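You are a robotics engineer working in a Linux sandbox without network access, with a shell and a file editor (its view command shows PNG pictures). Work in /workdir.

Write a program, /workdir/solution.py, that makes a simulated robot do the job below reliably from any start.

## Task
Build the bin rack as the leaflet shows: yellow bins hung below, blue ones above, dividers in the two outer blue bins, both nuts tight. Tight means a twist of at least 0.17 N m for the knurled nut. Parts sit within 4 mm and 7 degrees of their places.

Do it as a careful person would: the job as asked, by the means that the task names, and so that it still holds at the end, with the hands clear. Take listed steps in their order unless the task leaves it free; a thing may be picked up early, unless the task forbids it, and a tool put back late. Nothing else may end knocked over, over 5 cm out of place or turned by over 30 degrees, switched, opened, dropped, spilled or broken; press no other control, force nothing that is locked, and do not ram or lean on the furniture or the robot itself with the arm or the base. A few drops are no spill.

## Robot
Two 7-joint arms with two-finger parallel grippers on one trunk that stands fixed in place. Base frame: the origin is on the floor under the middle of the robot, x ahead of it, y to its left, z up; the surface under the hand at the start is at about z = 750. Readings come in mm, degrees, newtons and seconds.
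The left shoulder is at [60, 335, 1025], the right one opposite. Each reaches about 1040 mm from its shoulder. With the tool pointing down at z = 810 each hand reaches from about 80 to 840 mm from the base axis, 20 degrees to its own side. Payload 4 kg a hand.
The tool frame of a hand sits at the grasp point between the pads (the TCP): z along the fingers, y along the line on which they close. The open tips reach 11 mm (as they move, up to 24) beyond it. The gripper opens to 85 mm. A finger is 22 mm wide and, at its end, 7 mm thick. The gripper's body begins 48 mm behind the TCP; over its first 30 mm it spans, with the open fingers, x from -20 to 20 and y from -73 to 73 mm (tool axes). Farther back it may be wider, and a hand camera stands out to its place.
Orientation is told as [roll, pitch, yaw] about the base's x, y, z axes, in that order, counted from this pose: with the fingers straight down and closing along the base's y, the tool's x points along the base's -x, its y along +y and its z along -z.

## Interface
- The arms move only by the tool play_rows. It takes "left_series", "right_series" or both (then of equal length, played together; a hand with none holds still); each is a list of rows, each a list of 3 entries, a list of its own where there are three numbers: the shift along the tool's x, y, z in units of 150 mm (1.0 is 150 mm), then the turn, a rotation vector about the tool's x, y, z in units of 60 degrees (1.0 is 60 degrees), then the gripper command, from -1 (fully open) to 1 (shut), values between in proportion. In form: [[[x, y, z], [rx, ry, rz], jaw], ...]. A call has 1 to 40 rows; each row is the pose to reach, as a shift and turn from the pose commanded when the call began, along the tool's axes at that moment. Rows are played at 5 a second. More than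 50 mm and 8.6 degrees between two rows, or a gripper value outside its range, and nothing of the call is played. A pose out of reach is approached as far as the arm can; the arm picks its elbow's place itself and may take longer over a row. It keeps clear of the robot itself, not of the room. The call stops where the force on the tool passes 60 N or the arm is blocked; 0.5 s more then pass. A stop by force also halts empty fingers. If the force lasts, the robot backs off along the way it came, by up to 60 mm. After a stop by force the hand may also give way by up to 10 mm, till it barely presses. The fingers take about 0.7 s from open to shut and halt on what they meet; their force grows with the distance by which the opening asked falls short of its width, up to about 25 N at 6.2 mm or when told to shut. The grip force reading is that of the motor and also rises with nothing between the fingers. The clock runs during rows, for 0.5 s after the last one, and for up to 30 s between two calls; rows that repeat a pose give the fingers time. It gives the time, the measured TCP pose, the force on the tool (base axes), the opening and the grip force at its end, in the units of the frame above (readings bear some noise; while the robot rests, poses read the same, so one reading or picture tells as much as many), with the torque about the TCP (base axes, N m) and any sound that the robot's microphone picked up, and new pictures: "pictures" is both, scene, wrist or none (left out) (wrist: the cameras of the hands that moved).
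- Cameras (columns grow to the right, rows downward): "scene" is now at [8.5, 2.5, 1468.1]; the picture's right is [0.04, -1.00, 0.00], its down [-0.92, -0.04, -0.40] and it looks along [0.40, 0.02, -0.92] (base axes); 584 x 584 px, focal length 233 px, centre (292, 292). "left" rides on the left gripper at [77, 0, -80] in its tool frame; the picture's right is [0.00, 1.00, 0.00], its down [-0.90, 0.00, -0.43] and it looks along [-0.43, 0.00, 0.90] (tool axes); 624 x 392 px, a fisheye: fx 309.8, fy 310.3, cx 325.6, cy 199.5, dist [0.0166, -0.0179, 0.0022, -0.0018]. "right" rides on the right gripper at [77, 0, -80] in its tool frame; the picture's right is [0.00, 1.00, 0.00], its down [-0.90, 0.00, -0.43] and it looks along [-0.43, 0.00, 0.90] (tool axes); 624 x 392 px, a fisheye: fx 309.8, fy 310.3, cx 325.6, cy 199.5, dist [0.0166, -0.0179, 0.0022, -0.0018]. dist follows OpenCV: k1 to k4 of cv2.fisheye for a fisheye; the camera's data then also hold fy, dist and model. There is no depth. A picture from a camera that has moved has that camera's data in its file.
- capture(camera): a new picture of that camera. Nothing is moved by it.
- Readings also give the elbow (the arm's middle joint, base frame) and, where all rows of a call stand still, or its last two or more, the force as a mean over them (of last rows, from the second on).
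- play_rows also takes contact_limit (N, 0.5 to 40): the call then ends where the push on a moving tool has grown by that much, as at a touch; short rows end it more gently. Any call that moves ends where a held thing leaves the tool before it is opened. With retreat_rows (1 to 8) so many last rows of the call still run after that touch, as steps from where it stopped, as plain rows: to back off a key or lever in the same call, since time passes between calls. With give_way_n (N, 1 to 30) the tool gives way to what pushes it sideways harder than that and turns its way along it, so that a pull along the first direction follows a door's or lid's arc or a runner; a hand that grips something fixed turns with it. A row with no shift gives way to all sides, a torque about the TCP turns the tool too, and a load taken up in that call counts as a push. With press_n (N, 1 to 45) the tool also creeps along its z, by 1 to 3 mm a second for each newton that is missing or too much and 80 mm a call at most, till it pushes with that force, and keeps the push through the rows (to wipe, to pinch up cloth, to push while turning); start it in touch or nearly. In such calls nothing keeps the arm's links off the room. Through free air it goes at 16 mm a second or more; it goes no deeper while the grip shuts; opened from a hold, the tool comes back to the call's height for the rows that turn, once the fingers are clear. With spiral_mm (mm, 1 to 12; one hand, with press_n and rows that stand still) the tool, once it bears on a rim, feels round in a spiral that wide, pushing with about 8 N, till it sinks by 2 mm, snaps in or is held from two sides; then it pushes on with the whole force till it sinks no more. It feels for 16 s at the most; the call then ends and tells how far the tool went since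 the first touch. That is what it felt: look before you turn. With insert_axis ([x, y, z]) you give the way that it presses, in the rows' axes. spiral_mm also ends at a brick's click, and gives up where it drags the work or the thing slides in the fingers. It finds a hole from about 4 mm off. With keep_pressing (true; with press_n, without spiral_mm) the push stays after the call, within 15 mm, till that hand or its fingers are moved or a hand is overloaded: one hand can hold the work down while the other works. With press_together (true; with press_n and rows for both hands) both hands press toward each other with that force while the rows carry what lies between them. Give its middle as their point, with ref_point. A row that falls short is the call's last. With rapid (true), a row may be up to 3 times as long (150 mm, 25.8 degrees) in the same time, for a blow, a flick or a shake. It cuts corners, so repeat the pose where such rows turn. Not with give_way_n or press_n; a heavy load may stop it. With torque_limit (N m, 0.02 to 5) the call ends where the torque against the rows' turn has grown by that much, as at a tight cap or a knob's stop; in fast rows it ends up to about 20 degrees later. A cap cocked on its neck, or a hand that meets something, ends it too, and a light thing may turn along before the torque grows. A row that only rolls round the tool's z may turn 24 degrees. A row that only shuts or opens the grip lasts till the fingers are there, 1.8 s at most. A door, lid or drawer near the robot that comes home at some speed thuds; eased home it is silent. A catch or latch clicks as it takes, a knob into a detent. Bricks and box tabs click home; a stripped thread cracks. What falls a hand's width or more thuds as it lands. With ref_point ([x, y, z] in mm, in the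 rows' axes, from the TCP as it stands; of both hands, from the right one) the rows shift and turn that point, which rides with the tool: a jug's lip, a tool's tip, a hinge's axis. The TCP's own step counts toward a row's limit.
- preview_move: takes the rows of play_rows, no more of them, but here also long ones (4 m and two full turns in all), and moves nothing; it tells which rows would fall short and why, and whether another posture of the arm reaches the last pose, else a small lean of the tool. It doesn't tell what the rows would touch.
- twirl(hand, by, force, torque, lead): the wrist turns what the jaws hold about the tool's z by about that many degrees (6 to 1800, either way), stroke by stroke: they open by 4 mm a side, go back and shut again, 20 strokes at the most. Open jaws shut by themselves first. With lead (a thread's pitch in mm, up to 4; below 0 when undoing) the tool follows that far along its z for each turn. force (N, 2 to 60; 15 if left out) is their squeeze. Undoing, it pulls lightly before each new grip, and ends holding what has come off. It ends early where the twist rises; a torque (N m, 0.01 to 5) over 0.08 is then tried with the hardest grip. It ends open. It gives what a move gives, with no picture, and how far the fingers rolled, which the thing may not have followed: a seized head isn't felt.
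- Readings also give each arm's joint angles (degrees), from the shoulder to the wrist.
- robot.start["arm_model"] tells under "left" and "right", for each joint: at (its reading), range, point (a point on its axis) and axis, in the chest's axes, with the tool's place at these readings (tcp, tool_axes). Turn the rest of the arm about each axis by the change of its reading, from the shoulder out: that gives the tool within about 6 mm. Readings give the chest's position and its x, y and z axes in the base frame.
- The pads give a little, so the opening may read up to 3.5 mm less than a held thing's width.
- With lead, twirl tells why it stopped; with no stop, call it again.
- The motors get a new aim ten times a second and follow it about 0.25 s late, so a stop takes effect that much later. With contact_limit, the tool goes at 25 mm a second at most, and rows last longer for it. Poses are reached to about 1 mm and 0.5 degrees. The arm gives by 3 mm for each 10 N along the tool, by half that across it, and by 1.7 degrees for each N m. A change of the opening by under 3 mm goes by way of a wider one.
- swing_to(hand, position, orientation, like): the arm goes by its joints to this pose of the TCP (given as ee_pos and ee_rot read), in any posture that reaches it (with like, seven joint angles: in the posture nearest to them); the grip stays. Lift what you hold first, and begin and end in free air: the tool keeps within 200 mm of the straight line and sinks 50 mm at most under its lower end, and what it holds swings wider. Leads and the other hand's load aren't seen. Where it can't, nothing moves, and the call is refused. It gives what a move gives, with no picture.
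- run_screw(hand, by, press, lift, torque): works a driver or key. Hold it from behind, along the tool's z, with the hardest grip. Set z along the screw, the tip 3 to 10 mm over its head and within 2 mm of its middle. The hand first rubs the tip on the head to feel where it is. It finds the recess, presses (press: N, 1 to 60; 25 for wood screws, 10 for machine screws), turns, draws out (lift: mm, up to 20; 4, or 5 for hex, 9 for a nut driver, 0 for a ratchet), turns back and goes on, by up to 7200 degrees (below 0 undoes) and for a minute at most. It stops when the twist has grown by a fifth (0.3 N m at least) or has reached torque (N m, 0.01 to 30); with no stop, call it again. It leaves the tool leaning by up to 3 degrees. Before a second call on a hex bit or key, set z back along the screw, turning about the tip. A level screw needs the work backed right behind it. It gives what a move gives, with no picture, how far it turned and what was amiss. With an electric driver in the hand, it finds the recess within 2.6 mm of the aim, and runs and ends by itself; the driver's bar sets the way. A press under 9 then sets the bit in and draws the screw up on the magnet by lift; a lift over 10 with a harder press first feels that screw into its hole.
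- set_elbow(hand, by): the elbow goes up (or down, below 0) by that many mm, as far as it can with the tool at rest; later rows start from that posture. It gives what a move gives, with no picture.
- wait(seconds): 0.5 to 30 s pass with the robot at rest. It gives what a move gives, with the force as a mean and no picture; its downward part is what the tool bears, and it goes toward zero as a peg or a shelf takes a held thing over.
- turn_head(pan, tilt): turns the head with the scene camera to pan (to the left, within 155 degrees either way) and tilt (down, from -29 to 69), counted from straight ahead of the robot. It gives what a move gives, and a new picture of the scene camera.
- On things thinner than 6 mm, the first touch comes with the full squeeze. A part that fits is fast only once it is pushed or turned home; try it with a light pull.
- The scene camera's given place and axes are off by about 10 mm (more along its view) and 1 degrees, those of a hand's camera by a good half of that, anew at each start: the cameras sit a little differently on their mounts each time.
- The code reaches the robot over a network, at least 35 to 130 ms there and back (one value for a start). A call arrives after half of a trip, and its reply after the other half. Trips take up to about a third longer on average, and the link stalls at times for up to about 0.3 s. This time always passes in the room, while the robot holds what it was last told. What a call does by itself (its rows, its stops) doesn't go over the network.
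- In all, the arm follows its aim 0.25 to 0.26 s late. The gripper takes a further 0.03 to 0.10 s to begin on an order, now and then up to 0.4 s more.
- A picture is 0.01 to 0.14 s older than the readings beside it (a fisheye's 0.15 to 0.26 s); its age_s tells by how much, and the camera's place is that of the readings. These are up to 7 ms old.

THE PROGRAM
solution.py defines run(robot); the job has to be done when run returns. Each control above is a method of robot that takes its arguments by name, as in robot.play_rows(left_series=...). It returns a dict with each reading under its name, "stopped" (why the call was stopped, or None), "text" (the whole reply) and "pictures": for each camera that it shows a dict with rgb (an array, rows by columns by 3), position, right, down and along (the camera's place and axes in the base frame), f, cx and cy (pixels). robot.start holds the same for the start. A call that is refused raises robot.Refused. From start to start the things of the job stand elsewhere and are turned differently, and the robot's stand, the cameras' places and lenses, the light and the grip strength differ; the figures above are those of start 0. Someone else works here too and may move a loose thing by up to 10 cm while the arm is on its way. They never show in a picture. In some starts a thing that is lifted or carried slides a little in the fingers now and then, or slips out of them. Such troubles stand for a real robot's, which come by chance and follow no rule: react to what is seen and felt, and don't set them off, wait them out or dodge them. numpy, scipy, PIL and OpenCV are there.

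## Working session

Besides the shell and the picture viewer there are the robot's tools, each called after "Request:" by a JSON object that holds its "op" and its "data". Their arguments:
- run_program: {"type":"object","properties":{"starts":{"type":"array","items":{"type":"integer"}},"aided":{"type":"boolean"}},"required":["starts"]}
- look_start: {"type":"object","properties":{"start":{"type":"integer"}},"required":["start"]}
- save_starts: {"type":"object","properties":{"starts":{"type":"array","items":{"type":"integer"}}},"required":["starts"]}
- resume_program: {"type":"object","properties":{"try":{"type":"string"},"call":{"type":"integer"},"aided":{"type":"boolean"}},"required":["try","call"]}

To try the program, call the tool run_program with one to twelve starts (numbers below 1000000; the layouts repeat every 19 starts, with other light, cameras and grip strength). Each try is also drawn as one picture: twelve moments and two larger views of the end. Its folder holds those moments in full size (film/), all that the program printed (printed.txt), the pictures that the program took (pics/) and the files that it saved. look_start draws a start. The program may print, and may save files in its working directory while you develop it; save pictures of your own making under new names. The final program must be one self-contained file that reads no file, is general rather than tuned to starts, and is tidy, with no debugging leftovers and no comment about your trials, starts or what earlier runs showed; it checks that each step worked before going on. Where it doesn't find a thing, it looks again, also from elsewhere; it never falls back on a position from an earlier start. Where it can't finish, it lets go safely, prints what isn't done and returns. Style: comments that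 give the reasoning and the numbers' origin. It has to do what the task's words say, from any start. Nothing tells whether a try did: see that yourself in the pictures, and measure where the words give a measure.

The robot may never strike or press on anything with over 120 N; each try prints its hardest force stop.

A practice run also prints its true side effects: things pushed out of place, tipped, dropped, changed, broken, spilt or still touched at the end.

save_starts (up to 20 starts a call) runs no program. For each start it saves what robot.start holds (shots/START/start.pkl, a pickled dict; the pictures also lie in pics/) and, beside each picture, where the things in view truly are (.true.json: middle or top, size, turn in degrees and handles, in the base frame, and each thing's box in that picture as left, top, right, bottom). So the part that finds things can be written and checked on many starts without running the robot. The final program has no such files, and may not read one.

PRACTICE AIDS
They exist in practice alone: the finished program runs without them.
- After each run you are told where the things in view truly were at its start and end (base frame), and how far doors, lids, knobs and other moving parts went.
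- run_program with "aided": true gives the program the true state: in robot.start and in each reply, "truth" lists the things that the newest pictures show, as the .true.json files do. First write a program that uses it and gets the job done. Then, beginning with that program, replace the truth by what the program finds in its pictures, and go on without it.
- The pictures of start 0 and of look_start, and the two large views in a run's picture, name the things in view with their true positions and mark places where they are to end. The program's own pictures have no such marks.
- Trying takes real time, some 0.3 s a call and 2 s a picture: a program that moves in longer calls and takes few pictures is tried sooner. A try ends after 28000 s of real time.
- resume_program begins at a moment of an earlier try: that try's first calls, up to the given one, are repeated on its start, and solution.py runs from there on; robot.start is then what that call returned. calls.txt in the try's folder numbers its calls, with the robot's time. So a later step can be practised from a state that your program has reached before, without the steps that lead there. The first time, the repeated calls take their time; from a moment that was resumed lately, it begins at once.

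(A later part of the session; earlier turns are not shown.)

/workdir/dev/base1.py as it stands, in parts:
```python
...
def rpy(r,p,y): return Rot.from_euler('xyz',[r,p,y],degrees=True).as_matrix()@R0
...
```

View /workdir/tmp/a.png

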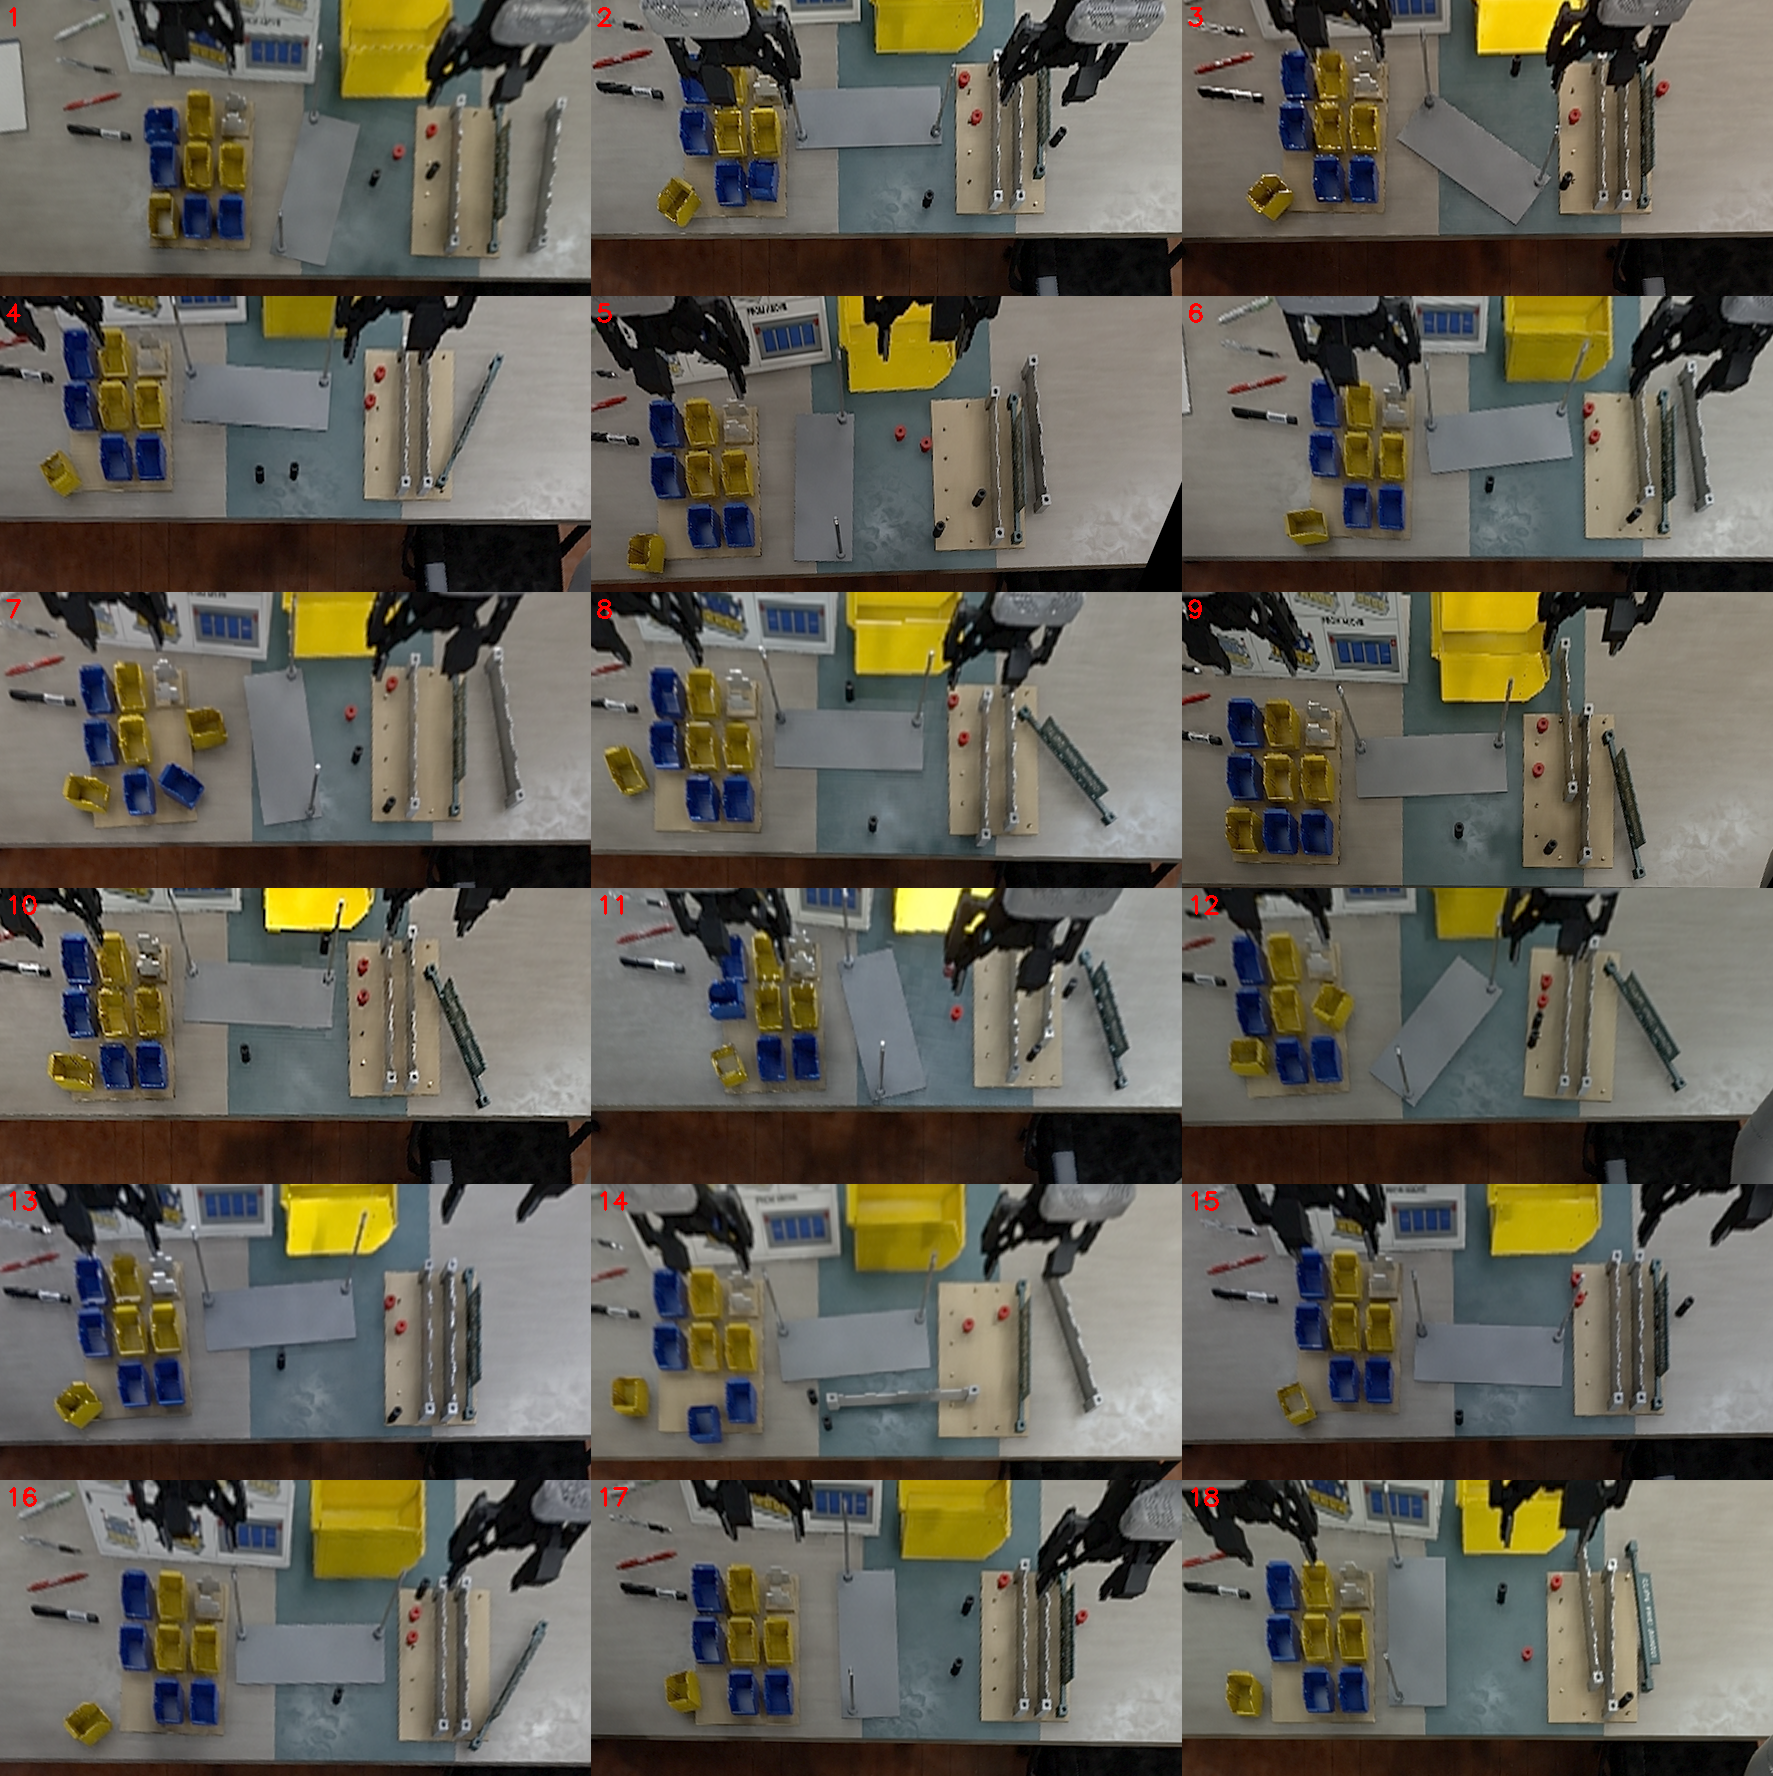

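```bash
cd /workdir; cat > tmp/c1.py <<'E'
import pickle,glob,numpy as np,sys
sys.path.insert(0,'dev')
from base1 import *
np.set_printoptions(precision=2,suppress=True)
for f in sorted(glob.glob('runs/005_start0/v_*.pkl'))[::2]:
    p,pos,rot=pickle.load(open(f,'rb')); R=rpy(*rot)
    C=np.array([p['right'],p['down'],p['along']]).T
    print(f[-9:],R.T@(p['position']-pos),np.round((R.T@C)[:,2],4),np.round((R.T@C)[:,0],4),p['age_s'])
for s in range(0,19,3):
    d=pickle.load(open(f'shots/{s}/start.pkl','rb'))
    for h in('left','right'):
        p=d['pictures'][h];R=rpy(*d[h+'_ee_rot']);C=np.array([p['right'],p['down'],p['along']]).T
        print(s,h,R.T@(p['position']-d[h+'_ee_pos']),np.round((R.T@C)[:,2],4),p['f'],p['fy'],p['cx'],p['cy'],p['dist'],p['rgb'].shape,d['pictures']['scene']['rgb'].shape)
import cv2,scipy; print(cv2.__version__,scipy.__version__,np.__version__)
E
python3 tmp/c1.py; pip list 2>/dev/null | head -30
```

```text
/v_l0.pkl [ 76.56   0.12 -79.22] [-0.43 -0.    0.9 ] [0. 1. 0.] 0.251
/v_l2.pkl [ 76.6   -0.37 -79.1 ] [-0.43 -0.    0.9 ] [0. 1. 0.] 0.255
/v_l4.pkl [ 77.35  -0.38 -79.52] [-0.43  0.    0.9 ] [ 0.  1. -0.] 0.259
/v_l6.pkl [ 77.63   0.15 -79.24] [-0.43  0.    0.9 ] [-0.  1. -0.] 0.252
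/v_l8.pkl [ 77.22  -0.1  -79.13] [-0.43  0.    0.9 ] [ 0.  1. -0.] 0.236
/v_r1.pkl [ 77.89  -0.41 -80.43] [-0.43  0.    0.9 ] [0. 1. 0.] 0.228
v_r11.pkl [ 76.74  -1.24 -79.67] [-0.43 -0.    0.9 ] [-0.  1. -0.] 0.228
v_r13.pkl [ 76.14  -0.64 -78.93] [-0.43  0.    0.9 ] [-0.  1. -0.] 0.235
v_r15.pkl [ 77.88  -0.23 -80.49] [-0.43 -0.    0.9 ] [0. 1. 0.] 0.241
v_r17.pkl [ 78.09  -0.7  -80.03] [-0.43 -0.    0.9 ] [0. 1. 0.] 0.237
/v_r3.pkl [ 75.48   0.34 -80.21] [-0.43  0.    0.9 ] [ 0.  1. -0.] 0.226
/v_r5.pkl [ 78.2   -0.56 -79.53] [-0.43 -0.    0.9 ] [0. 1. 0.] 0.225
/v_r7.pkl [ 77.06   1.54 -79.87] [-0.43 -0.    0.9 ] [0. 1. 0.] 0.225
/v_r9.pkl [ 76.88   1.38 -79.74] [-0.43  0.    0.9 ] [0. 1. 0.] 0.221
0 left [ 76.8   0.1 -79.1] [-0.43 -0.    0.9 ] 309.8 310.3 325.6 199.5 [ 0.02 -0.02  0.   -0.  ] (392, 624, 3) (584, 584, 3)
0 right [ 78.3  -0.4 -79.8] [-0.43 -0.    0.9 ] 309.8 310.3 325.6 199.5 [ 0.02 -0.02  0.   -0.  ] (392, 624, 3) (584, 584, 3)
3 left [ 76.7   0.  -78.9] [-0.43  0.    0.9 ] 309.8 310.3 325.6 199.5 [ 0.02 -0.02  0.   -0.  ] (392, 624, 3) (584, 584, 3)
3 right [ 76.46   1.5  -79.73] [-0.43  0.    0.9 ] 309.8 310.3 325.6 199.5 [ 0.02 -0.02  0.   -0.  ] (392, 624, 3) (584, 584, 3)
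6 left [ 77.    0.1 -78.8] [-0.43 -0.    0.9 ] 309.8 310.3 325.6 199.5 [ 0.02 -0.02  0.   -0.  ] (392, 624, 3) (584, 584, 3)
6 right [ 76.7  -1.5 -79.6] [-0.43 -0.    0.9 ] 309.8 310.3 325.6 199.5 [ 0.02 -0.02  0.   -0.  ] (392, 624, 3) (584, 584, 3)
9 left [ 76.8   0.  -78.5] [-0.43 -0.    0.9 ] 309.8 310.3 325.6 199.5 [ 0.02 -0.02  0.   -0.  ] (392, 624, 3) (584, 584, 3)
9 right [ 78.6   0.3 -79.4] [-0.43 -0.    0.9 ] 309.8 310.3 325.6 199.5 [ 0.02 -0.02  0.   -0.  ] (392, 624, 3) (584, 584, 3)
12 left [ 76.6  -0.1 -79.1] [-0.43  0.    0.9 ] 309.8 310.3 325.6 199.5 [ 0.02 -0.02  0.   -0.  ] (392, 624, 3) (584, 584, 3)
12 right [ 77.7    1.51 -79.6 ] [-0.43  0.    0.9 ] 309.8 310.3 325.6 199.5 [ 0.02 -0.02  0.   -0.  ] (392, 624, 3) (584, 584, 3)
15 left [ 76.9   0.3 -78.5] [-0.43 -0.    0.9 ] 309.8 310.3 325.6 199.5 [ 0.02 -0.02  0.   -0.  ] (392, 624, 3) (584, 584, 3)
15 right [ 78.46   0.2  -79.54] [-0.43  0.    0.9 ] 309.8 310.3 325.6 199.5 [ 0.02 -0.02  0.   -0.  ] (392, 624, 3) (584, 584, 3)
18 left [ 76.76  -0.07 -78.63] [-0.43  0.    0.9 ] 309.8 310.3 325.6 199.5 [ 0.02 -0.02  0.   -0.  ] (392, 624, 3) (584, 584, 3)
18 right [ 78.2  -0.6 -79.7] [-0.43 -0.    0.9 ] 309.8 310.3 325.6 199.5 [ 0.02 -0.02  0.   -0.  ] (392, 624, 3) (584, 584, 3)
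4.12.0 1.16.1 2.3.5
```

```bash
cd /workdir; cat > tmp/c1.py <<'E'
import pickle,glob,numpy as np,sys
sys.path.insert(0,'dev')
from base1 import *
np.set_printoptions(precision=3,suppress=True,linewidth=160)
for pat in ('runs/005_start0/v_l*.pkl','runs/005_start0/v_r*.pkl'):
    A=[];B=[];Ms=[]
    for f in sorted(glob.glob(pat)):
        p,pos,rot=pickle.load(open(f,'rb')); R=rpy(*rot)
        C=np.array([p['right'],p['down'],p['along']]).T
        A.append(np.hstack([R,np.eye(3)])); B.append(p['position']-pos); Ms.append(Rot.from_matrix(R.T@C))
    x=np.linalg.lstsq(np.vstack(A),np.hstack(B),rcond=None)[0]
    print(x); print((np.vstack(A)@x-np.hstack(B)).reshape(-1,3).std(0))
    M=Rot.concatenate(Ms); m=M.mean(); print(np.round(m.as_matrix(),5).tolist()); print((m.inv()*M).as_rotvec(degrees=True).std(0))
for s in range(0,19):
    d=pickle.load(open(f'shots/{s}/start.pkl','rb'))
    o=[]
    for h in('left','right'):
        p=d['pictures'][h];R=rpy(*d[h+'_ee_rot'])
        o.append(p['position']-d[h+'_ee_pos']-R@[77,0,-80])
        o.append(np.array(d['arm_model'][h]['tcp'])+d['chest position']-d[h+'_ee_pos'])
    print(s,*o)
E
python3 tmp/c1.py
```

```text
[ 76.898   0.008 -80.007   0.165   0.123  -0.907]
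[0.138 0.132 0.209]
[[0.00042, -0.90295, -0.42975], [1.0, 0.00036, 0.00022], [-4e-05, -0.42975, 0.90295]]
[0.055 0.04  0.037]
[ 76.883  -0.001 -79.823  -1.291  -0.311  -0.089]
[0.156 0.133 0.146]
[[0.00064, -0.90254, -0.43061], [1.0, 0.00065, 0.00014], [0.00016, -0.43061, 0.90254]]
[0.084 0.057 0.046]
0 [ 0.2  0.1 -0.9] [0.1 0.  0. ] [-1.3 -0.4 -0.2] [ 0.   0.  -0.1]
1 [ 0.1  0.  -0.9] [-0.2  0.1 -0.1] [-0.461  0.965 -0.365] [-0.2 -0.1 -0.4]
2 [ 0.5  0.2 -1. ] [0.1 0.1 0. ] [-1.5  1.3 -0.5] [-0.1  0.3 -0.1]
3 [ 0.3  0.  -1.1] [0.3 0.3 0. ] [ 0.54   1.5   -0.265] [0.1 0.  0.1]
4 [ 0.4 -0.1 -1.1] [ 0.4 -0.1 -0.2] [-0.5 -1.4 -0.2] [0.1 0.  0. ]
5 [ 0.4 -0.1 -1.1] [ 0.2  0.  -0. ] [-0.6  1.  -0.4] [ 0.  -0.1  0. ]
6 [ 0.   0.1 -1.2] [ 0.1  0.3 -0.3] [ 0.3 -1.5 -0.4] [ 0.2  0.3 -0.2]
7 [ 0.1 -0.1 -1.4] [ 0.2  0.2 -0.3] [ 1.2  1.2 -0.1] [ 0.1  0.1 -0. ]
8 [-0.2  0.1 -1.2] [-0.1  0.  -0.1] [ 1.1 -1.3 -0.2] [ 0.1  0.  -0. ]
9 [ 0.2  0.  -1.5] [-0.2  0.2 -0.3] [-1.6  0.3 -0.6] [ 0.2  0.2 -0.2]
10 [ 0.1  0.1 -0.9] [-0.1  0.   0.2] [-0.161 -1.535 -0.465] [ 0.1 -0.1  0.1]
11 [ 0.4  0.1 -0.7] [0.2 0.2 0.2] [-0.06   1.54  -0.265] [0.1 0.2 0.1]
12 [ 0.4 -0.1 -0.9] [0.1 0.  0. ] [-0.701  1.514 -0.4  ] [0.1 0.  0. ]
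13 [-0.2  -0.24 -1.1 ] [-0.1  0.2 -0. ] [ 1.539  0.065 -0.265] [ 0.1  0.1 -0.1]
14 [ 0.   0.1 -0.9] [0.2 0.  0.1] [ 1.239 -0.835 -1.665] [0.1 0.1 0.1]
15 [ 0.1  0.3 -1.5] [ 0.   0.1 -0.3] [-1.46   0.2   -0.465] [ 0.1  0.1 -0.2]
16 [ 0.5  0.2 -1.5] [0.2 0.1 0. ] [-2.    -0.234 -0.5  ] [0.  0.3 0. ]
17 [-0.4  0.2 -1.1] [-0.1  0.2  0.1] [ 1.7   -0.634 -0.5  ] [0.2 0.1 0.1]
18 [ 0.24  -0.079 -1.365] [-0.1  0.  -0.1] [-1.2 -0.6 -0.3] [0.1 0.2 0.2]
```

```bash
cd /workdir; cat > dev/base2.py <<'E'
import numpy as np, cv2, pickle
from scipy.spatial.transform import Rotation as Rot
R0=np.diag([-1.,1,-1])
def rpy(r,p,y): return Rot.from_euler('xyz',[r,p,y],degrees=True).as_matrix()@R0
class Bot:
    def __init__(s,robot):
        s.r=robot; s.last=robot.start; s.jaw={h:1-robot.start[h+'_gripper_width']/42.5 for h in('left','right')}
        for h in s.jaw: s.jaw[h]=float(np.clip(s.jaw[h],-1,1))
        s.cmd={h:s.pose(h) for h in s.jaw}
        s.ang={h:np.array(s.last[h+'_ee_rot'],float) for h in s.jaw}
        for h in s.jaw: s.unwrap(h)
    def unwrap(s,h):
        a=np.array(s.last[h+'_ee_rot'],float); q7=s.last[h+'_joint angles'][6]
        est=(165-q7) if h=='left' else (q7-155)
        a[2]+=360*round((est-a[2])/360); s.ang[h]=a
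    def pose(s,h): return np.array(s.last[h+'_ee_pos'],float), rpy(*s.last[h+'_ee_rot'])
    def go2(s,T,step=45,astep=8,hold=0,**kw):
        n=1
        for h,(p,a) in T.items():
            n=int(max(n,np.ceil(np.linalg.norm(p-s.cmd[h][0])/step),np.ceil(np.linalg.norm(a-s.ang[h])/astep)))
        ser={}
        for h,(p,a) in T.items():
            p0,Rc=s.cmd[h]; a0=s.ang[h]; rows=[]
            for i in range(1,n+1):
                pi=p0+(p-p0)*i/n; ai=a0+(a-a0)*i/n; Ri=rpy(*ai)
                rows.append([list(Rc.T@(pi-p0)/150),list(Rot.from_matrix(Rc.T@Ri).as_rotvec(degrees=True)/60),s.jaw[h]])
            ser[h+'_series']=rows+[rows[-1]]*hold
            s.cmd[h]=(pi,Ri); s.ang[h]=ai
        s.last=s.r.play_rows(**ser,**kw)
        if s.last['stopped'] or 'out of reach' in s.last['text']:
            print('STOPPED',s.last['stopped'],[l for l in s.last['text'].split('\n') if 'out of' in l])
            for h in T: s.cmd[h]=s.pose(h); s.unwrap(h)
        return s.last
E
cat dev/base2.py > solution.py; cat >> solution.py <<'E'
# camera x,y,z, pitch, yaw for the left hand; mirrored for the right
V=[(400,330,1150,10,25),(640,330,1150,0,25),(700,150,1130,12,60),(560,400,1130,10,90),(480,140,1130,15,90),(520,200,1100,-15,135),(760,300,1130,-5,180),(520,300,1120,20,180),(560,330,1120,10,270)]
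def run(robot):
    b=Bot(robot); out=[]
    for x,y,z,pitch,yaw in V:
        T={}
        for h,s in(('left',1),('right',-1)):
            a=np.array([0,pitch,s*yaw],float)
            T[h]=(np.array([x,s*y,z])-rpy(*a)@[77,0,-80],a)
        r=b.go2(T,hold=2,pictures='wrist')
        out.append({k:v for k,v in r.items() if k!='text'})
        print(r['left_joint angles'],r['right_joint angles'])
    pickle.dump(out,open('survey.pkl','wb'))
E
```

```text
(no output)
```

Request:
{"op": "run_program", "data": {"starts": [0,3,11,18]}}

```text
start 0: the program ran to its end; ended at 27 s after 9 calls; force stops 0; side effects: none; picture: runs/007_start0/film.png
truly, at the start (base frame, mm): rack foot middle [511.0, -21.0, 830.0], turned -98.0 degrees; bin rail middle [449.0, -329.0, 779.0], turned 2.0 degrees; small bin middle [376.0, 461.0, 770.0], turned 141.0 degrees; small bin middle [458.0, 290.0, 778.0], turned -90.0 degrees; small bin middle [458.0, 214.0, 778.0], turned -90.0 degrees; small bin middle [570.0, 290.0, 778.0], turned -90.0 degrees; spacer sleeve middle [329.0, -27.0, 768.0], turned 36.0 degrees; bin divider middle [553.0, 214.0, 782.0], turned -90.0 degrees; bin rail middle [451.0, -377.0, 779.0], turned 2.0 degrees; small bin middle [346.0, 290.0, 778.0], turned -90.0 degrees; small bin middle [346.0, 214.0, 778.0], turned -90.0 degrees; small bin middle [458.0, 366.0, 778.0], turned -90.0 degrees; small bin middle [570.0, 366.0, 778.0], turned -90.0 degrees; spacer sleeve middle [330.0, -192.0, 768.0], turned -146.0 degrees; bin divider middle [598.0, 214.0, 782.0], turned -90.0 degrees; header sign middle [452.0, -425.0, 784.0], turned 2.0 degrees
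truly, at the end (base frame, mm): rack foot middle [511.0, -21.0, 830.0], turned -98.0 degrees; bin rail middle [449.0, -329.0, 779.0], turned 2.0 degrees; small bin middle [376.0, 461.0, 770.0], turned 141.0 degrees; small bin middle [458.0, 290.0, 778.0], turned -90.0 degrees; small bin middle [458.0, 214.0, 778.0], turned -90.0 degrees; small bin middle [570.0, 290.0, 778.0], turned -90.0 degrees; spacer sleeve middle [329.0, -27.0, 768.0], turned 36.0 degrees; bin divider middle [553.0, 214.0, 782.0], turned -90.0 degrees; bin rail middle [451.0, -377.0, 779.0], turned 2.0 degrees; small bin middle [346.0, 290.0, 778.0], turned -90.0 degrees; small bin middle [346.0, 214.0, 778.0], turned -90.0 degrees; small bin middle [458.0, 366.0, 778.0], turned -90.0 degrees; small bin middle [570.0, 366.0, 778.0], turned -90.0 degrees; spacer sleeve middle [330.0, -192.0, 768.0], turned -146.0 degrees; bin divider middle [598.0, 214.0, 782.0], turned -90.0 degrees; header sign middle [452.0, -425.0, 784.0], turned 2.0 degrees
[-25.1, 22.0, -28.0, 80.8, 5.4, 88.8, 152.4] [-43.3, 30.7, -61.7, 80.6, 20.1, 91.8, 137.6]
[-2.5, 59.2, 14.5, 4.4, -14.2, 116.0, 158.5] [-2.7, 60.0, 11.3, 2.5, -11.2, 117.1, 158.2]
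STOPPED None ['left hand out of reach, approached as far as the arm can: row 1 (row 1: joint 4, 6 at its end (1 is at the shoulder); short by 30.0 mm and 7.0 degrees)', 'right hand out of reach, approached as far as the arm can: row 1 (row 1: joint 4, 6 at its end (1 is at the shoulder); short by 22.0 mm and 5.0 degrees)']
[-2.6, 60.4, 14.5, 1.8, -14.4, 117.7, 157.4] [-2.0, 60.4, 11.1, 2.4, -11.5, 117.4, 154.7]
[-7.5, 32.8, 24.3, 65.6, -21.6, 89.2, 120.2] [-8.8, 32.0, 21.5, 66.4, -20.0, 88.2, 119.3]
[20.6, 17.3, 17.3, 90.7, -20.8, 72.9, 92.0] [18.4, 17.2, 14.6, 90.4, -20.1, 72.9, 91.8]
[34.3, 23.6, 29.9, 81.3, -1.9, 89.6, 40.2] [32.6, 22.9, 27.0, 82.2, -0.8, 88.8, 38.7]
[6.2, 56.8, 32.7, 13.1, -29.1, 116.9, 1.4] [6.7, 55.3, 29.5, 16.6, -25.4, 114.9, 2.4]
[44.3, 3.8, 42.0, 112.6, -2.1, 44.5, -1.4] [40.6, 3.4, 38.1, 112.6, -1.8, 44.9, -1.9]
[43.0, 36.9, 57.3, 72.5, -20.2, 84.2, -80.2] [41.1, 35.2, 52.8, 73.1, -17.6, 83.0, -82.1]

start 3: the program ran to its end; ended at 22 s after 9 calls; force stops 0; side effects: none; picture: runs/007_start3/film.png
truly, at the start (base frame, mm): rack foot middle [567.0, -25.0, 830.0], turned -127.0 degrees; bin rail middle [608.0, -295.0, 779.0], turned 0.0 degrees; small bin middle [475.0, 416.0, 776.0], turned 41.0 degrees; small bin middle [618.0, 284.0, 778.0], turned -92.0 degrees; small bin middle [615.0, 208.0, 778.0], turned -92.0 degrees; small bin middle [730.0, 280.0, 778.0], turned -92.0 degrees; spacer sleeve middle [762.0, -119.0, 768.0], turned 18.0 degrees; bin divider middle [710.0, 205.0, 782.0], turned -92.0 degrees; bin rail middle [608.0, -343.0, 779.0], turned 0.0 degrees; small bin middle [506.0, 287.0, 778.0], turned -92.0 degrees; small bin middle [503.0, 211.0, 778.0], turned -92.0 degrees; small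 bin middle [620.0, 360.0, 778.0], turned -92.0 degrees; small bin middle [732.0, 356.0, 778.0], turned -92.0 degrees; spacer sleeve middle [500.0, -223.0, 776.0], turned 50.0 degrees; bin divider middle [755.0, 203.0, 782.0], turned -92.0 degrees; header sign middle [608.0, -391.0, 784.0], turned 0.0 degrees
truly, at the end (base frame, mm): rack foot middle [567.0, -25.0, 830.0], turned -127.0 degrees; bin rail middle [608.0, -295.0, 779.0], turned 0.0 degrees; small bin middle [475.0, 416.0, 776.0], turned 41.0 degrees; small bin middle [618.0, 284.0, 778.0], turned -92.0 degrees; small bin middle [615.0, 208.0, 778.0], turned -92.0 degrees; small bin middle [730.0, 280.0, 778.0], turned -92.0 degrees; spacer sleeve middle [762.0, -119.0, 768.0], turned 18.0 degrees; bin divider middle [710.0, 205.0, 782.0], turned -92.0 degrees; bin rail middle [608.0, -343.0, 779.0], turned 0.0 degrees; small bin middle [506.0, 287.0, 778.0], turned -92.0 degrees; small bin middle [503.0, 211.0, 778.0], turned -92.0 degrees; small bin middle [620.0, 360.0, 778.0], turned -92.0 degrees; small bin middle [732.0, 356.0, 778.0], turned -92.0 degrees; spacer sleeve middle [500.0, -223.0, 776.0], turned 50.0 degrees; bin divider middle [755.0, 203.0, 782.0], turned -92.0 degrees; header sign middle [608.0, -391.0, 784.0], turned 0.0 degrees
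[-28.9, 23.0, -33.9, 80.5, 7.7, 89.2, 150.5] [-33.5, 24.5, -42.1, 80.5, 10.8, 89.6, 147.0]
STOPPED None ['left hand out of reach, approached as far as the arm can: row 6 (row 6: joint 4, 6 at its end (1 is at the shoulder); short by 7.0 mm and 0.0 degrees)', 'right hand out of reach, approached as far as the arm can: row 6 (row 6: joint 4, 6 at its end (1 is at the shoulder); short by 8.0 mm and 0.0 degrees)']
[-3.3, 60.9, -21.5, 1.5, 20.9, 117.8, 157.5] [-3.3, 61.3, -30.0, 1.1, 29.4, 118.1, 157.5]
STOPPED None ['left hand out of reach, approached as far as the arm can: row 1 (row 1: joint 4, 6 at its end (1 is at the shoulder); short by 22.0 mm and 5.0 degrees)', 'right hand out of reach, approached as far as the arm can: row 1 (row 1: joint 4, 6 at its end (1 is at the shoulder); short by 23.0 mm and 5.0 degrees)']
[-2.7, 60.6, -21.7, 2.8, 20.5, 117.1, 154.1] [-2.8, 61.0, -30.5, 3.0, 29.3, 117.2, 153.8]
[-27.9, 32.5, -13.7, 65.4, -2.6, 85.7, 106.1] [-38.4, 35.8, -35.6, 64.8, 9.8, 86.2, 97.1]
[-8.2, 18.7, -21.6, 89.6, -8.5, 70.0, 80.4] [-22.6, 22.6, -43.3, 89.2, 0.8, 69.1, 71.7]
[8.6, 22.6, -9.1, 80.8, 10.2, 90.4, 26.2] [-2.5, 24.5, -26.7, 80.3, 16.1, 91.6, 20.0]
[2.6, 56.1, 1.2, 14.0, -1.3, 115.1, -2.6] [1.1, 57.2, -12.8, 12.2, 10.8, 115.9, -4.5]
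[4.5, 3.6, -1.0, 111.7, 2.9, 44.8, -7.4] [-15.2, 4.6, -22.3, 111.0, 5.6, 45.0, -10.3]
[21.8, 29.3, 15.3, 72.2, 2.6, 81.0, -98.8] [12.6, 28.9, -0.7, 71.9, 10.2, 81.4, -105.1]

start 11: the program ran to its end; ended at 22 s after 9 calls; force stops 0; side effects: none; picture: runs/007_start11/film.png
truly, at the start (base frame, mm): rack foot middle [632.0, -54.0, 830.0], turned 14.0 degrees; bin rail middle [658.0, -345.0, 779.0], turned 0.0 degrees; small bin middle [524.0, 284.0, 778.0], turned 110.0 degrees; small bin middle [646.0, 193.0, 778.0], turned -88.0 degrees; small bin middle [650.0, 117.0, 778.0], turned -88.0 degrees; small bin middle [758.0, 198.0, 778.0], turned -88.0 degrees; spacer sleeve middle [554.0, -391.0, 776.0], turned 1.0 degrees; bin divider middle [745.0, 121.0, 782.0], turned -88.0 degrees; bin rail middle [738.0, -426.0, 779.0], turned -3.0 degrees; small bin middle [534.0, 189.0, 778.0], turned -88.0 degrees; small bin middle [538.0, 113.0, 778.0], turned -88.0 degrees; small bin middle [667.0, 288.0, 778.0], turned -176.0 degrees; small bin middle [755.0, 274.0, 778.0], turned -88.0 degrees; spacer sleeve middle [707.0, -477.0, 768.0], turned -173.0 degrees; bin divider middle [790.0, 123.0, 782.0], turned -88.0 degrees; header sign middle [642.0, -557.0, 776.0], turned 16.0 degrees
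truly, at the end (base frame, mm): rack foot middle [632.0, -54.0, 830.0], turned 14.0 degrees; bin rail middle [658.0, -345.0, 779.0], turned 0.0 degrees; small bin middle [524.0, 284.0, 778.0], turned 110.0 degrees; small bin middle [646.0, 193.0, 778.0], turned -88.0 degrees; small bin middle [650.0, 117.0, 778.0], turned -88.0 degrees; small bin middle [758.0, 198.0, 778.0], turned -88.0 degrees; spacer sleeve middle [554.0, -391.0, 776.0], turned 1.0 degrees; bin divider middle [745.0, 121.0, 782.0], turned -88.0 degrees; bin rail middle [738.0, -426.0, 779.0], turned -3.0 degrees; small bin middle [534.0, 189.0, 778.0], turned -88.0 degrees; small bin middle [538.0, 113.0, 778.0], turned -88.0 degrees; small bin middle [667.0, 288.0, 778.0], turned -176.0 degrees; small bin middle [755.0, 274.0, 778.0], turned -88.0 degrees; spacer sleeve middle [707.0, -477.0, 768.0], turned -173.0 degrees; bin divider middle [790.0, 123.0, 782.0], turned -88.0 degrees; header sign middle [642.0, -557.0, 776.0], turned 16.0 degrees
[-25.4, 21.6, -28.2, 80.8, 5.5, 89.0, 152.6] [-30.7, 23.7, -37.6, 80.6, 9.2, 89.2, 148.5]
STOPPED None ['left hand out of reach, approached as far as the arm can: row 6 (row 6: joint 4, 6 at its end (1 is at the shoulder); short by 8.0 mm and 0.0 degrees)', 'right hand out of reach, approached as far as the arm can: row 6 (row 6: joint 4, 6 at its end (1 is at the shoulder); short by 10.0 mm and 0.0 degrees)']
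[-3.5, 60.0, -20.6, 3.6, 19.6, 116.6, 157.1] [-3.8, 60.4, -27.2, 3.4, 26.1, 116.7, 156.8]
STOPPED None ['left hand out of reach, approached as far as the arm can: row 1 (row 1: joint 4, 6 at its end (1 is at the shoulder); short by 23.0 mm and 5.0 degrees)', 'right hand out of reach, approached as far as the arm can: row 1 (row 1: joint 4, 6 at its end (1 is at the shoulder); short by 23.0 mm and 5.0 degrees)']
[-2.4, 60.7, -20.3, 2.8, 19.6, 117.1, 153.8] [-3.0, 60.3, -27.2, 4.3, 25.8, 116.4, 153.2]
[-26.7, 32.8, -11.3, 64.5, -3.6, 86.2, 107.5] [-36.6, 35.1, -31.2, 64.8, 7.4, 86.0, 99.4]
[-7.2, 18.6, -19.4, 89.7, -9.6, 70.1, 81.9] [-19.5, 21.3, -37.8, 89.3, -1.9, 69.6, 74.7]
[9.3, 22.4, -7.4, 81.0, 9.7, 89.9, 27.7] [-0.1, 23.9, -22.4, 80.9, 14.5, 91.0, 21.9]
[2.3, 57.2, 2.4, 10.8, -2.8, 116.9, -2.0] [1.6, 56.6, -9.4, 14.1, 8.0, 114.7, -3.9]
[5.0, 3.7, 0.5, 111.5, 1.8, 45.0, -5.4] [-12.6, 4.5, -18.8, 111.5, 4.9, 44.7, -8.7]
[23.3, 29.2, 18.1, 72.4, 1.2, 80.9, -97.4] [14.1, 29.1, 2.1, 71.6, 8.9, 81.7, -103.5]

start 18: the program ran to its end; ended at 22 s after 9 calls; force stops 0; side effects: none; picture: runs/007_start18/film.png
truly, at the start (base frame, mm): rack foot middle [577.0, 70.0, 830.0], turned 0.0 degrees; bin rail middle [603.0, -304.0, 779.0], turned 6.0 degrees; small bin middle [426.0, 447.0, 770.0], turned -94.0 degrees; small bin middle [541.0, 281.0, 778.0], turned -90.0 degrees; small bin middle [542.0, 205.0, 778.0], turned -90.0 degrees; small bin middle [653.0, 282.0, 778.0], turned -90.0 degrees; spacer sleeve middle [415.0, -387.0, 776.0], turned 70.0 degrees; bin divider middle [637.0, 206.0, 782.0], turned -90.0 degrees; bin rail middle [544.0, -351.0, 779.0], turned 1.0 degrees; small bin middle [429.0, 280.0, 778.0], turned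 -90.0 degrees; small bin middle [430.0, 204.0, 778.0], turned -90.0 degrees; small bin middle [541.0, 357.0, 778.0], turned -90.0 degrees; small bin middle [653.0, 358.0, 778.0], turned -90.0 degrees; spacer sleeve middle [652.0, -118.0, 768.0], turned 143.0 degrees; bin divider middle [682.0, 206.0, 782.0], turned -90.0 degrees; header sign middle [606.0, -440.0, 760.0], turned -172.0 degrees
truly, at the end (base frame, mm): rack foot middle [577.0, 70.0, 830.0], turned 0.0 degrees; bin rail middle [603.0, -304.0, 779.0], turned 6.0 degrees; small bin middle [426.0, 447.0, 770.0], turned -94.0 degrees; small bin middle [541.0, 281.0, 778.0], turned -90.0 degrees; small bin middle [542.0, 205.0, 778.0], turned -90.0 degrees; small bin middle [653.0, 282.0, 778.0], turned -90.0 degrees; spacer sleeve middle [415.0, -387.0, 776.0], turned 70.0 degrees; bin divider middle [637.0, 206.0, 782.0], turned -90.0 degrees; bin rail middle [544.0, -351.0, 779.0], turned 1.0 degrees; small bin middle [429.0, 280.0, 778.0], turned -90.0 degrees; small bin middle [430.0, 204.0, 778.0], turned -90.0 degrees; small bin middle [541.0, 357.0, 778.0], turned -90.0 degrees; small bin middle [653.0, 358.0, 778.0], turned -90.0 degrees; spacer sleeve middle [652.0, -118.0, 768.0], turned 143.0 degrees; bin divider middle [682.0, 206.0, 782.0], turned -90.0 degrees; header sign middle [606.0, -440.0, 760.0], turned -172.0 degrees
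[-27.3, 22.4, -31.5, 80.7, 6.8, 89.0, 151.4] [-20.1, 20.6, -19.8, 81.2, 2.6, 88.4, 155.7]
STOPPED None ['left hand out of reach, approached as far as the arm can: row 6 (row 6: joint 4, 6 at its end (1 is at the shoulder); short by 9.0 mm and 0.0 degrees)', 'right hand out of reach, approached as far as the arm can: row 6 (row 6: joint 4, 6 at its end (1 is at the shoulder); short by 6.0 mm and 0.0 degrees)']
[-3.2, 61.2, -22.6, 1.1, 22.2, 118.1, 157.6] [-3.1, 60.5, -12.5, 2.2, 12.3, 117.3, 157.6]
STOPPED None ['left hand out of reach, approached as far as the arm can: row 1 (row 1: joint 4, 6 at its end (1 is at the shoulder); short by 22.0 mm and 5.0 degrees)', 'right hand out of reach, approached as far as the arm can: row 1 (row 1: joint 4, 6 at its end (1 is at the shoulder); short by 22.0 mm and 5.0 degrees)']
[-2.3, 61.4, -22.6, 1.4, 22.0, 117.9, 154.0] [-2.3, 61.2, -12.6, 1.2, 12.0, 118.0, 154.2]
[-33.9, 34.2, -25.7, 64.8, 4.3, 86.0, 101.8] [-22.1, 32.0, -2.4, 65.2, -8.3, 86.4, 111.0]
[-16.3, 20.0, -32.7, 89.8, -4.3, 69.4, 77.0] [-1.1, 17.6, -11.1, 90.5, -12.3, 70.3, 84.7]
[2.4, 23.2, -18.5, 80.9, 13.4, 90.7, 23.6] [14.5, 22.1, -0.1, 81.2, 7.7, 89.6, 29.7]
[1.6, 55.6, -6.4, 15.4, 5.1, 114.1, -3.3] [3.7, 54.2, 8.5, 18.2, -7.3, 112.5, -0.8]
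[-6.5, 4.1, -12.4, 111.4, 3.7, 44.9, -7.5] [13.9, 3.4, 9.7, 112.3, 1.1, 44.3, -4.8]
[16.5, 28.6, 6.2, 72.6, 6.9, 80.7, -101.8] [28.0, 29.8, 26.5, 73.0, -2.9, 80.5, -94.1]
```

```bash
cd /workdir; ls runs
```

```text
002_start0
003_start0
004_start0
005_start0
006_start18
007_start0
007_start11
007_start18
007_start3
```

```bash
cd /workdir; mkdir -p src; cat > src/p1_geom.py <<'E'
import itertools

import cv2
import numpy as np
from scipy import ndimage
from scipy.optimize import least_squares
from scipy.spatial.transform import Rotation

# ----------------------------------------------------------------------------
# Poses: 4 x 4 matrices in the base frame, mm and degrees
# ----------------------------------------------------------------------------
TABLE_Z = 750.0
UP = np.array([0.0, 0.0, 1.0])


def pose(position=(0, 0, 0), rotation=None):
    T = np.eye(4)
    T[:3, 3] = position
    if rotation is not None:
        T[:3, :3] = rotation
    return T


def turn(x=0.0, y=0.0, z=0.0):
    """The rotation matrix of a rotation vector in degrees."""
    return cv2.Rodrigues(np.radians(np.array([x, y, z], float)))[0]


def turn_vector(R):
    return Rotation.from_matrix(R[:3, :3]).as_rotvec(degrees=True)


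def inverse(T):
    return pose(-T[:3, :3].T @ T[:3, 3], T[:3, :3].T)


def apply(T, points):
    return np.asarray(points, float) @ T[:3, :3].T + T[:3, 3]


def shifted(T, shift):
    return pose(T[:3, 3] + shift, T[:3, :3])


def unit(v):
    return v / np.maximum(np.linalg.norm(v, axis=-1, keepdims=True), 1e-9)


def heading(T):
    return np.degrees(np.arctan2(T[1, 0], T[0, 0]))


def lean(T):
    return np.degrees(np.arccos(np.clip(T[2, 2], -1, 1)))


def gap(A, B):
    """How far two poses are apart: (mm, degrees)."""
    return (np.linalg.norm(A[:3, 3] - B[:3, 3]),
            np.linalg.norm(turn_vector(A[:3, :3].T @ B[:3, :3])))


E
cat > src/p2_cam.py <<'E'
# ----------------------------------------------------------------------------
# Hand cameras
# ----------------------------------------------------------------------------
# The camera's nominal place on the tool, from the robot's description.
MOUNT = pose([76.9, 0.0, -79.9],
             np.array([[0.0, -0.9026, -0.4305], [1.0, 0.0, 0.0], [0.0, -0.4305, 0.9026]]))


class View:
    """A fisheye picture with the pose of the tool that carried the camera."""

    def __init__(self, picture, opening, mount=MOUNT):
        axes = np.array([picture["right"], picture["down"], picture["along"]], float).T
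        told = pose(picture["position"], Rotation.from_matrix(axes).as_matrix())
        self.tool = told @ inverse(MOUNT)
        self.rgb = np.ascontiguousarray(picture["rgb"][..., :3])
        self.focal = np.array([picture["f"], picture["fy"]], float)
        self.centre = np.array([picture["cx"], picture["cy"]], float)
        self.dist = np.array(picture["dist"], float)
        self.opening = opening
        self.set_mount(mount)

    def set_mount(self, mount):
        self.camera = self.tool @ mount
        self.eye = self.camera[:3, 3]

    def _bend(self, angle):
        a2 = angle * angle
        k = self.dist
        return angle * (1 + a2 * (k[0] + a2 * (k[1] + a2 * (k[2] + a2 * k[3]))))

    def project(self, points):
        c = (points - self.eye) @ self.camera[:3, :3]
        radius = np.maximum(np.hypot(c[..., 0], c[..., 1]), 1e-9)
        angle = np.arctan2(radius, c[..., 2])
        # The lens formula folds back beyond the picture's rim; keep such points outside.
        bent = np.where(angle < 1.25, self._bend(angle), 9.0)
        return c[..., :2] * (bent / radius)[..., None] * self.focal + self.centre

    def camera_rays(self, pixels):
        d = (np.asarray(pixels, float) - self.centre) / self.focal
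        bent = np.maximum(np.linalg.norm(d, axis=-1), 1e-9)
        angle = bent.copy()
        for _ in range(6):
            angle += bent - self._bend(angle)
        return np.concatenate([d * (np.sin(angle) / bent)[..., None], np.cos(angle)[..., None]], -1)

    def rays(self, pixels):
        return self.camera_rays(pixels) @ self.camera[:3, :3].T

    def on_plane(self, pixels, z):
        d = self.rays(pixels)
        return self.eye + d * ((z - self.eye[2]) / np.minimum(d[..., 2], -1e-3))[..., None]
E
cat > dev/cal0.py <<'E'
exec(open('src/p1_geom.py').read()); exec(open('src/p2_cam.py').read())
import pickle,sys,time
np.set_printoptions(precision=2,suppress=True,linewidth=160)
def load(run,h):
    return [View(r['pictures'][h],r[h+'_gripper_width']) for r in pickle.load(open(f'{run}/survey.pkl','rb'))]
def freemask(v):
    H,W=v.rgb.shape[:2]; m=np.ones((H,W),'u1')*255
    m[235:,:245]=0; m[235:,400:]=0
    vv,uu=np.mgrid[:H,:W]; m[np.hypot(uu-v.centre[0],vv-v.centre[1])>300]=0
    return m
def feats(v,s=1.0):
    c=v.on_plane([325,150.],765)
    g=np.arange(-420,420,s); X,Y=np.meshgrid(c[0]+g,c[1]+g)
    uv=v.project(np.stack([X,Y,X*0+765],-1)).astype('f4')
    gray=cv2.cvtColor(v.rgb,cv2.COLOR_RGB2GRAY); gray=(255*(gray/255.)**0.7).astype('u1')
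    im=cv2.remap(gray,uv,None,cv2.INTER_CUBIC); m=cv2.erode(cv2.remap(freemask(v),uv,None,cv2.INTER_NEAREST),np.ones((9,9)))
    sift=cv2.SIFT_create(1500,contrastThreshold=0.015)
    kp=sift.detect(im,m); seen={}
    for k in kp: k.angle=0; seen[k.pt]=k
    kp,de=sift.compute(im,list(seen.values()))
    pt=np.array([k.pt for k in kp])-0.25
    P=np.c_[c[0]+g[0]+pt[:,0]*s,c[1]+g[0]+pt[:,1]*s,np.full(len(pt),765)]
    return v.camera_rays(v.project(P)),de,P
def calib(views,verbose=False):
    F=[feats(v) for v in views]; I=[];J=[];A=[];B=[]
    bf=cv2.BFMatcher()
    for i,j in itertools.combinations(range(len(views)),2):
        near=(np.linalg.norm(F[i][2][:,None]-F[j][2][None],axis=-1)<60).astype('u1')
        for m in bf.knnMatch(F[i][1],F[j][1],2,mask=near):
            if len(m)==2 and m[0].distance<0.7*m[1].distance and m[0].distance<260:
                I.append(i);J.append(j);A.append(F[i][0][m[0].queryIdx]);B.append(F[j][0][m[0].trainIdx])
    I,J,A,B=map(np.array,(I,J,A,B)); tools=np.array([v.tool for v in views])
    def mount(x): return MOUNT@pose(x[:3],turn(*x[3:6]))
    def res(x,pts=False):
        C=tools@mount(x)
        a=np.einsum('nij,nj->ni',C[I,:3,:3],A); b=np.einsum('nij,nj->ni',C[J,:3,:3],B); t=C[J,:3,3]-C[I,:3,3]
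        n=np.cross(a,b); e=(n*t).sum(1)/np.sqrt((np.cross(t,a)**2).sum(1)+(np.cross(t,b)**2).sum(1))
        if pts:
            s=(np.cross(t,b)*n).sum(1)/(n*n).sum(1); return C[I,:3,3]+a*s[:,None],np.linalg.norm(n,axis=1)
        return e*310
    x=np.zeros(6)
    for sc in (3,1,0.4): r=least_squares(res,x,loss='cauchy',f_scale=sc); x=r.x
    e=res(x); cov=np.linalg.inv(r.jac.T@r.jac)*0.3**2
    P,ang=res(x,True); ok=(abs(e)<0.6)&(ang>0.3)
    h,b=np.histogram(P[ok,2],np.arange(740,765,0.5)); 
    if verbose: print(len(e),'med',np.median(abs(e)).round(2),'x',x,'sd',np.sqrt(np.diag(cov)),'zpeak',b[ndimage.gaussian_filter1d(h*1.,1).argmax()]+.25)
    return mount(x)
if __name__=='__main__':
  for s in (0,3,11,18):
    for h in('left','right'):
        V=load(f'runs/007_start{s}',h); t=time.time()
        calib(V,True); calib(V[::2],True); calib([V[i] for i in (1,3,5,7,8)],True); print(s,h,time.time()-t)
E
python3 dev/cal0.py
```

```text
2597 med 0.39 x [-1.23  4.78  3.24  0.1  -0.4   0.26] sd [0.13 0.16 0.18 0.03 0.02 0.01] zpeak 762.75
490 med 0.41 x [-1.65  6.36  0.09  0.12 -0.36  0.28] sd [0.23 0.4  1.21 0.04 0.03 0.02] zpeak 763.25
733 med 0.4 x [-1.3   4.92  4.39  0.22 -0.46  0.4 ] sd [0.23 0.21 0.25 0.03 0.03 0.04] zpeak 761.75
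0 left 4.761558771133423
766 med 1.03 x [ 2.77 -3.35  3.54 -0.23 -0.49  0.01] sd [0.13 0.35 0.23 0.05 0.02 0.02] zpeak 760.25
141 med 0.77 x [ 9.15  2.75  5.39  0.72 -1.41 -0.02] sd [0.73 1.06 2.73 0.16 0.1  0.08] zpeak 762.75
293 med 0.64 x [ 2.94 -4.35  4.14 -0.34 -0.43 -0.17] sd [0.18 0.38 0.35 0.06 0.02 0.06] zpeak 755.75
0 right 3.3295772075653076
1969 med 0.75 x [ 4.08  1.23  0.02 -0.44  0.04  0.2 ] sd [0.11 0.14 0.25 0.02 0.01 0.02] zpeak 759.75
381 med 0.74 x [ 3.45  3.31 -1.49 -0.15  0.17  0.37] sd [0.29 0.66 1.46 0.08 0.04 0.04] zpeak 748.25
701 med 0.34 x [ 3.    0.84  0.11 -0.45 -0.    0.61] sd [0.16 0.16 0.29 0.02 0.02 0.05] zpeak 759.25
3 left 4.461613655090332
867 med 1.0 x [ 3.36  6.26  7.31 -0.13  0.32 -0.13] sd [0.15 0.19 0.23 0.02 0.02 0.02] zpeak 752.75
237 med 0.86 x [ 4.6   6.22  9.72 -0.02  0.08 -0.26] sd [0.61 0.77 2.48 0.06 0.09 0.05] zpeak 756.75
264 med 0.57 x [ 3.88  5.88  8.68 -0.13  0.33 -0.15] sd [0.2  0.25 0.56 0.03 0.03 0.09] zpeak 746.25
3 right 3.4133591651916504
1565 med 1.19 x [-3.14 -0.8  -3.35 -0.22 -0.11  0.04] sd [0.14 0.2  0.4  0.03 0.02 0.02] zpeak 760.25
391 med 1.24 x [-2.18 -0.19  3.26  0.11 -0.21  0.02] sd [0.32 0.63 1.55 0.08 0.04 0.05] zpeak 750.25
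464 med 0.74 x [-3.32 -1.07 -3.78 -0.27  0.01 -0.24] sd [0.18 0.23 0.52 0.02 0.03 0.08] zpeak 740.75
11 left 4.452005863189697
1760 med 0.78 x [-2.59 -1.16 -3.98  0.34 -0.2   0.57] sd [0.11 0.14 0.18 0.02 0.01 0.02] zpeak 756.25
348 med 0.65 x [-3.   -1.06 -0.99  0.46 -0.16  0.45] sd [0.28 0.57 1.59 0.05 0.03 0.03] zpeak 759.25
551 med 0.69 x [-2.83 -1.71 -4.12  0.32 -0.27  0.93] sd [0.14 0.17 0.26 0.02 0.02 0.06] zpeak 758.75
11 right 4.1161487102508545
2133 med 0.59 x [-2.22  4.37  9.77  0.11 -0.06  0.16] sd [0.1  0.12 0.19 0.02 0.01 0.01] zpeak 756.25
384 med 0.47 x [-2.17  1.19 17.61 -0.02 -0.02  0.26] sd [0.28 0.53 1.52 0.06 0.04 0.04] zpeak 752.25
714 med 0.38 x [-2.55  4.34  9.16  0.12  0.01  0.05] sd [0.13 0.16 0.26 0.02 0.01 0.04] zpeak 755.75
18 left 4.296082258224487
1353 med 0.5 x [ 4.56 -5.75 -0.38  0.28 -0.2   0.19] sd [0.13 0.2  0.15 0.03 0.02 0.01] zpeak 758.25
317 med 0.34 x [ 4.74 -3.94  0.48  0.56 -0.26  0.01] sd [0.39 0.63 1.7  0.06 0.05 0.04] zpeak 757.75
440 med 0.34 x [ 4.53 -6.8  -0.8   0.12 -0.24  0.34] sd [0.15 0.22 0.22 0.03 0.02 0.04] zpeak 760.75
18 right 3.4092791080474854
```

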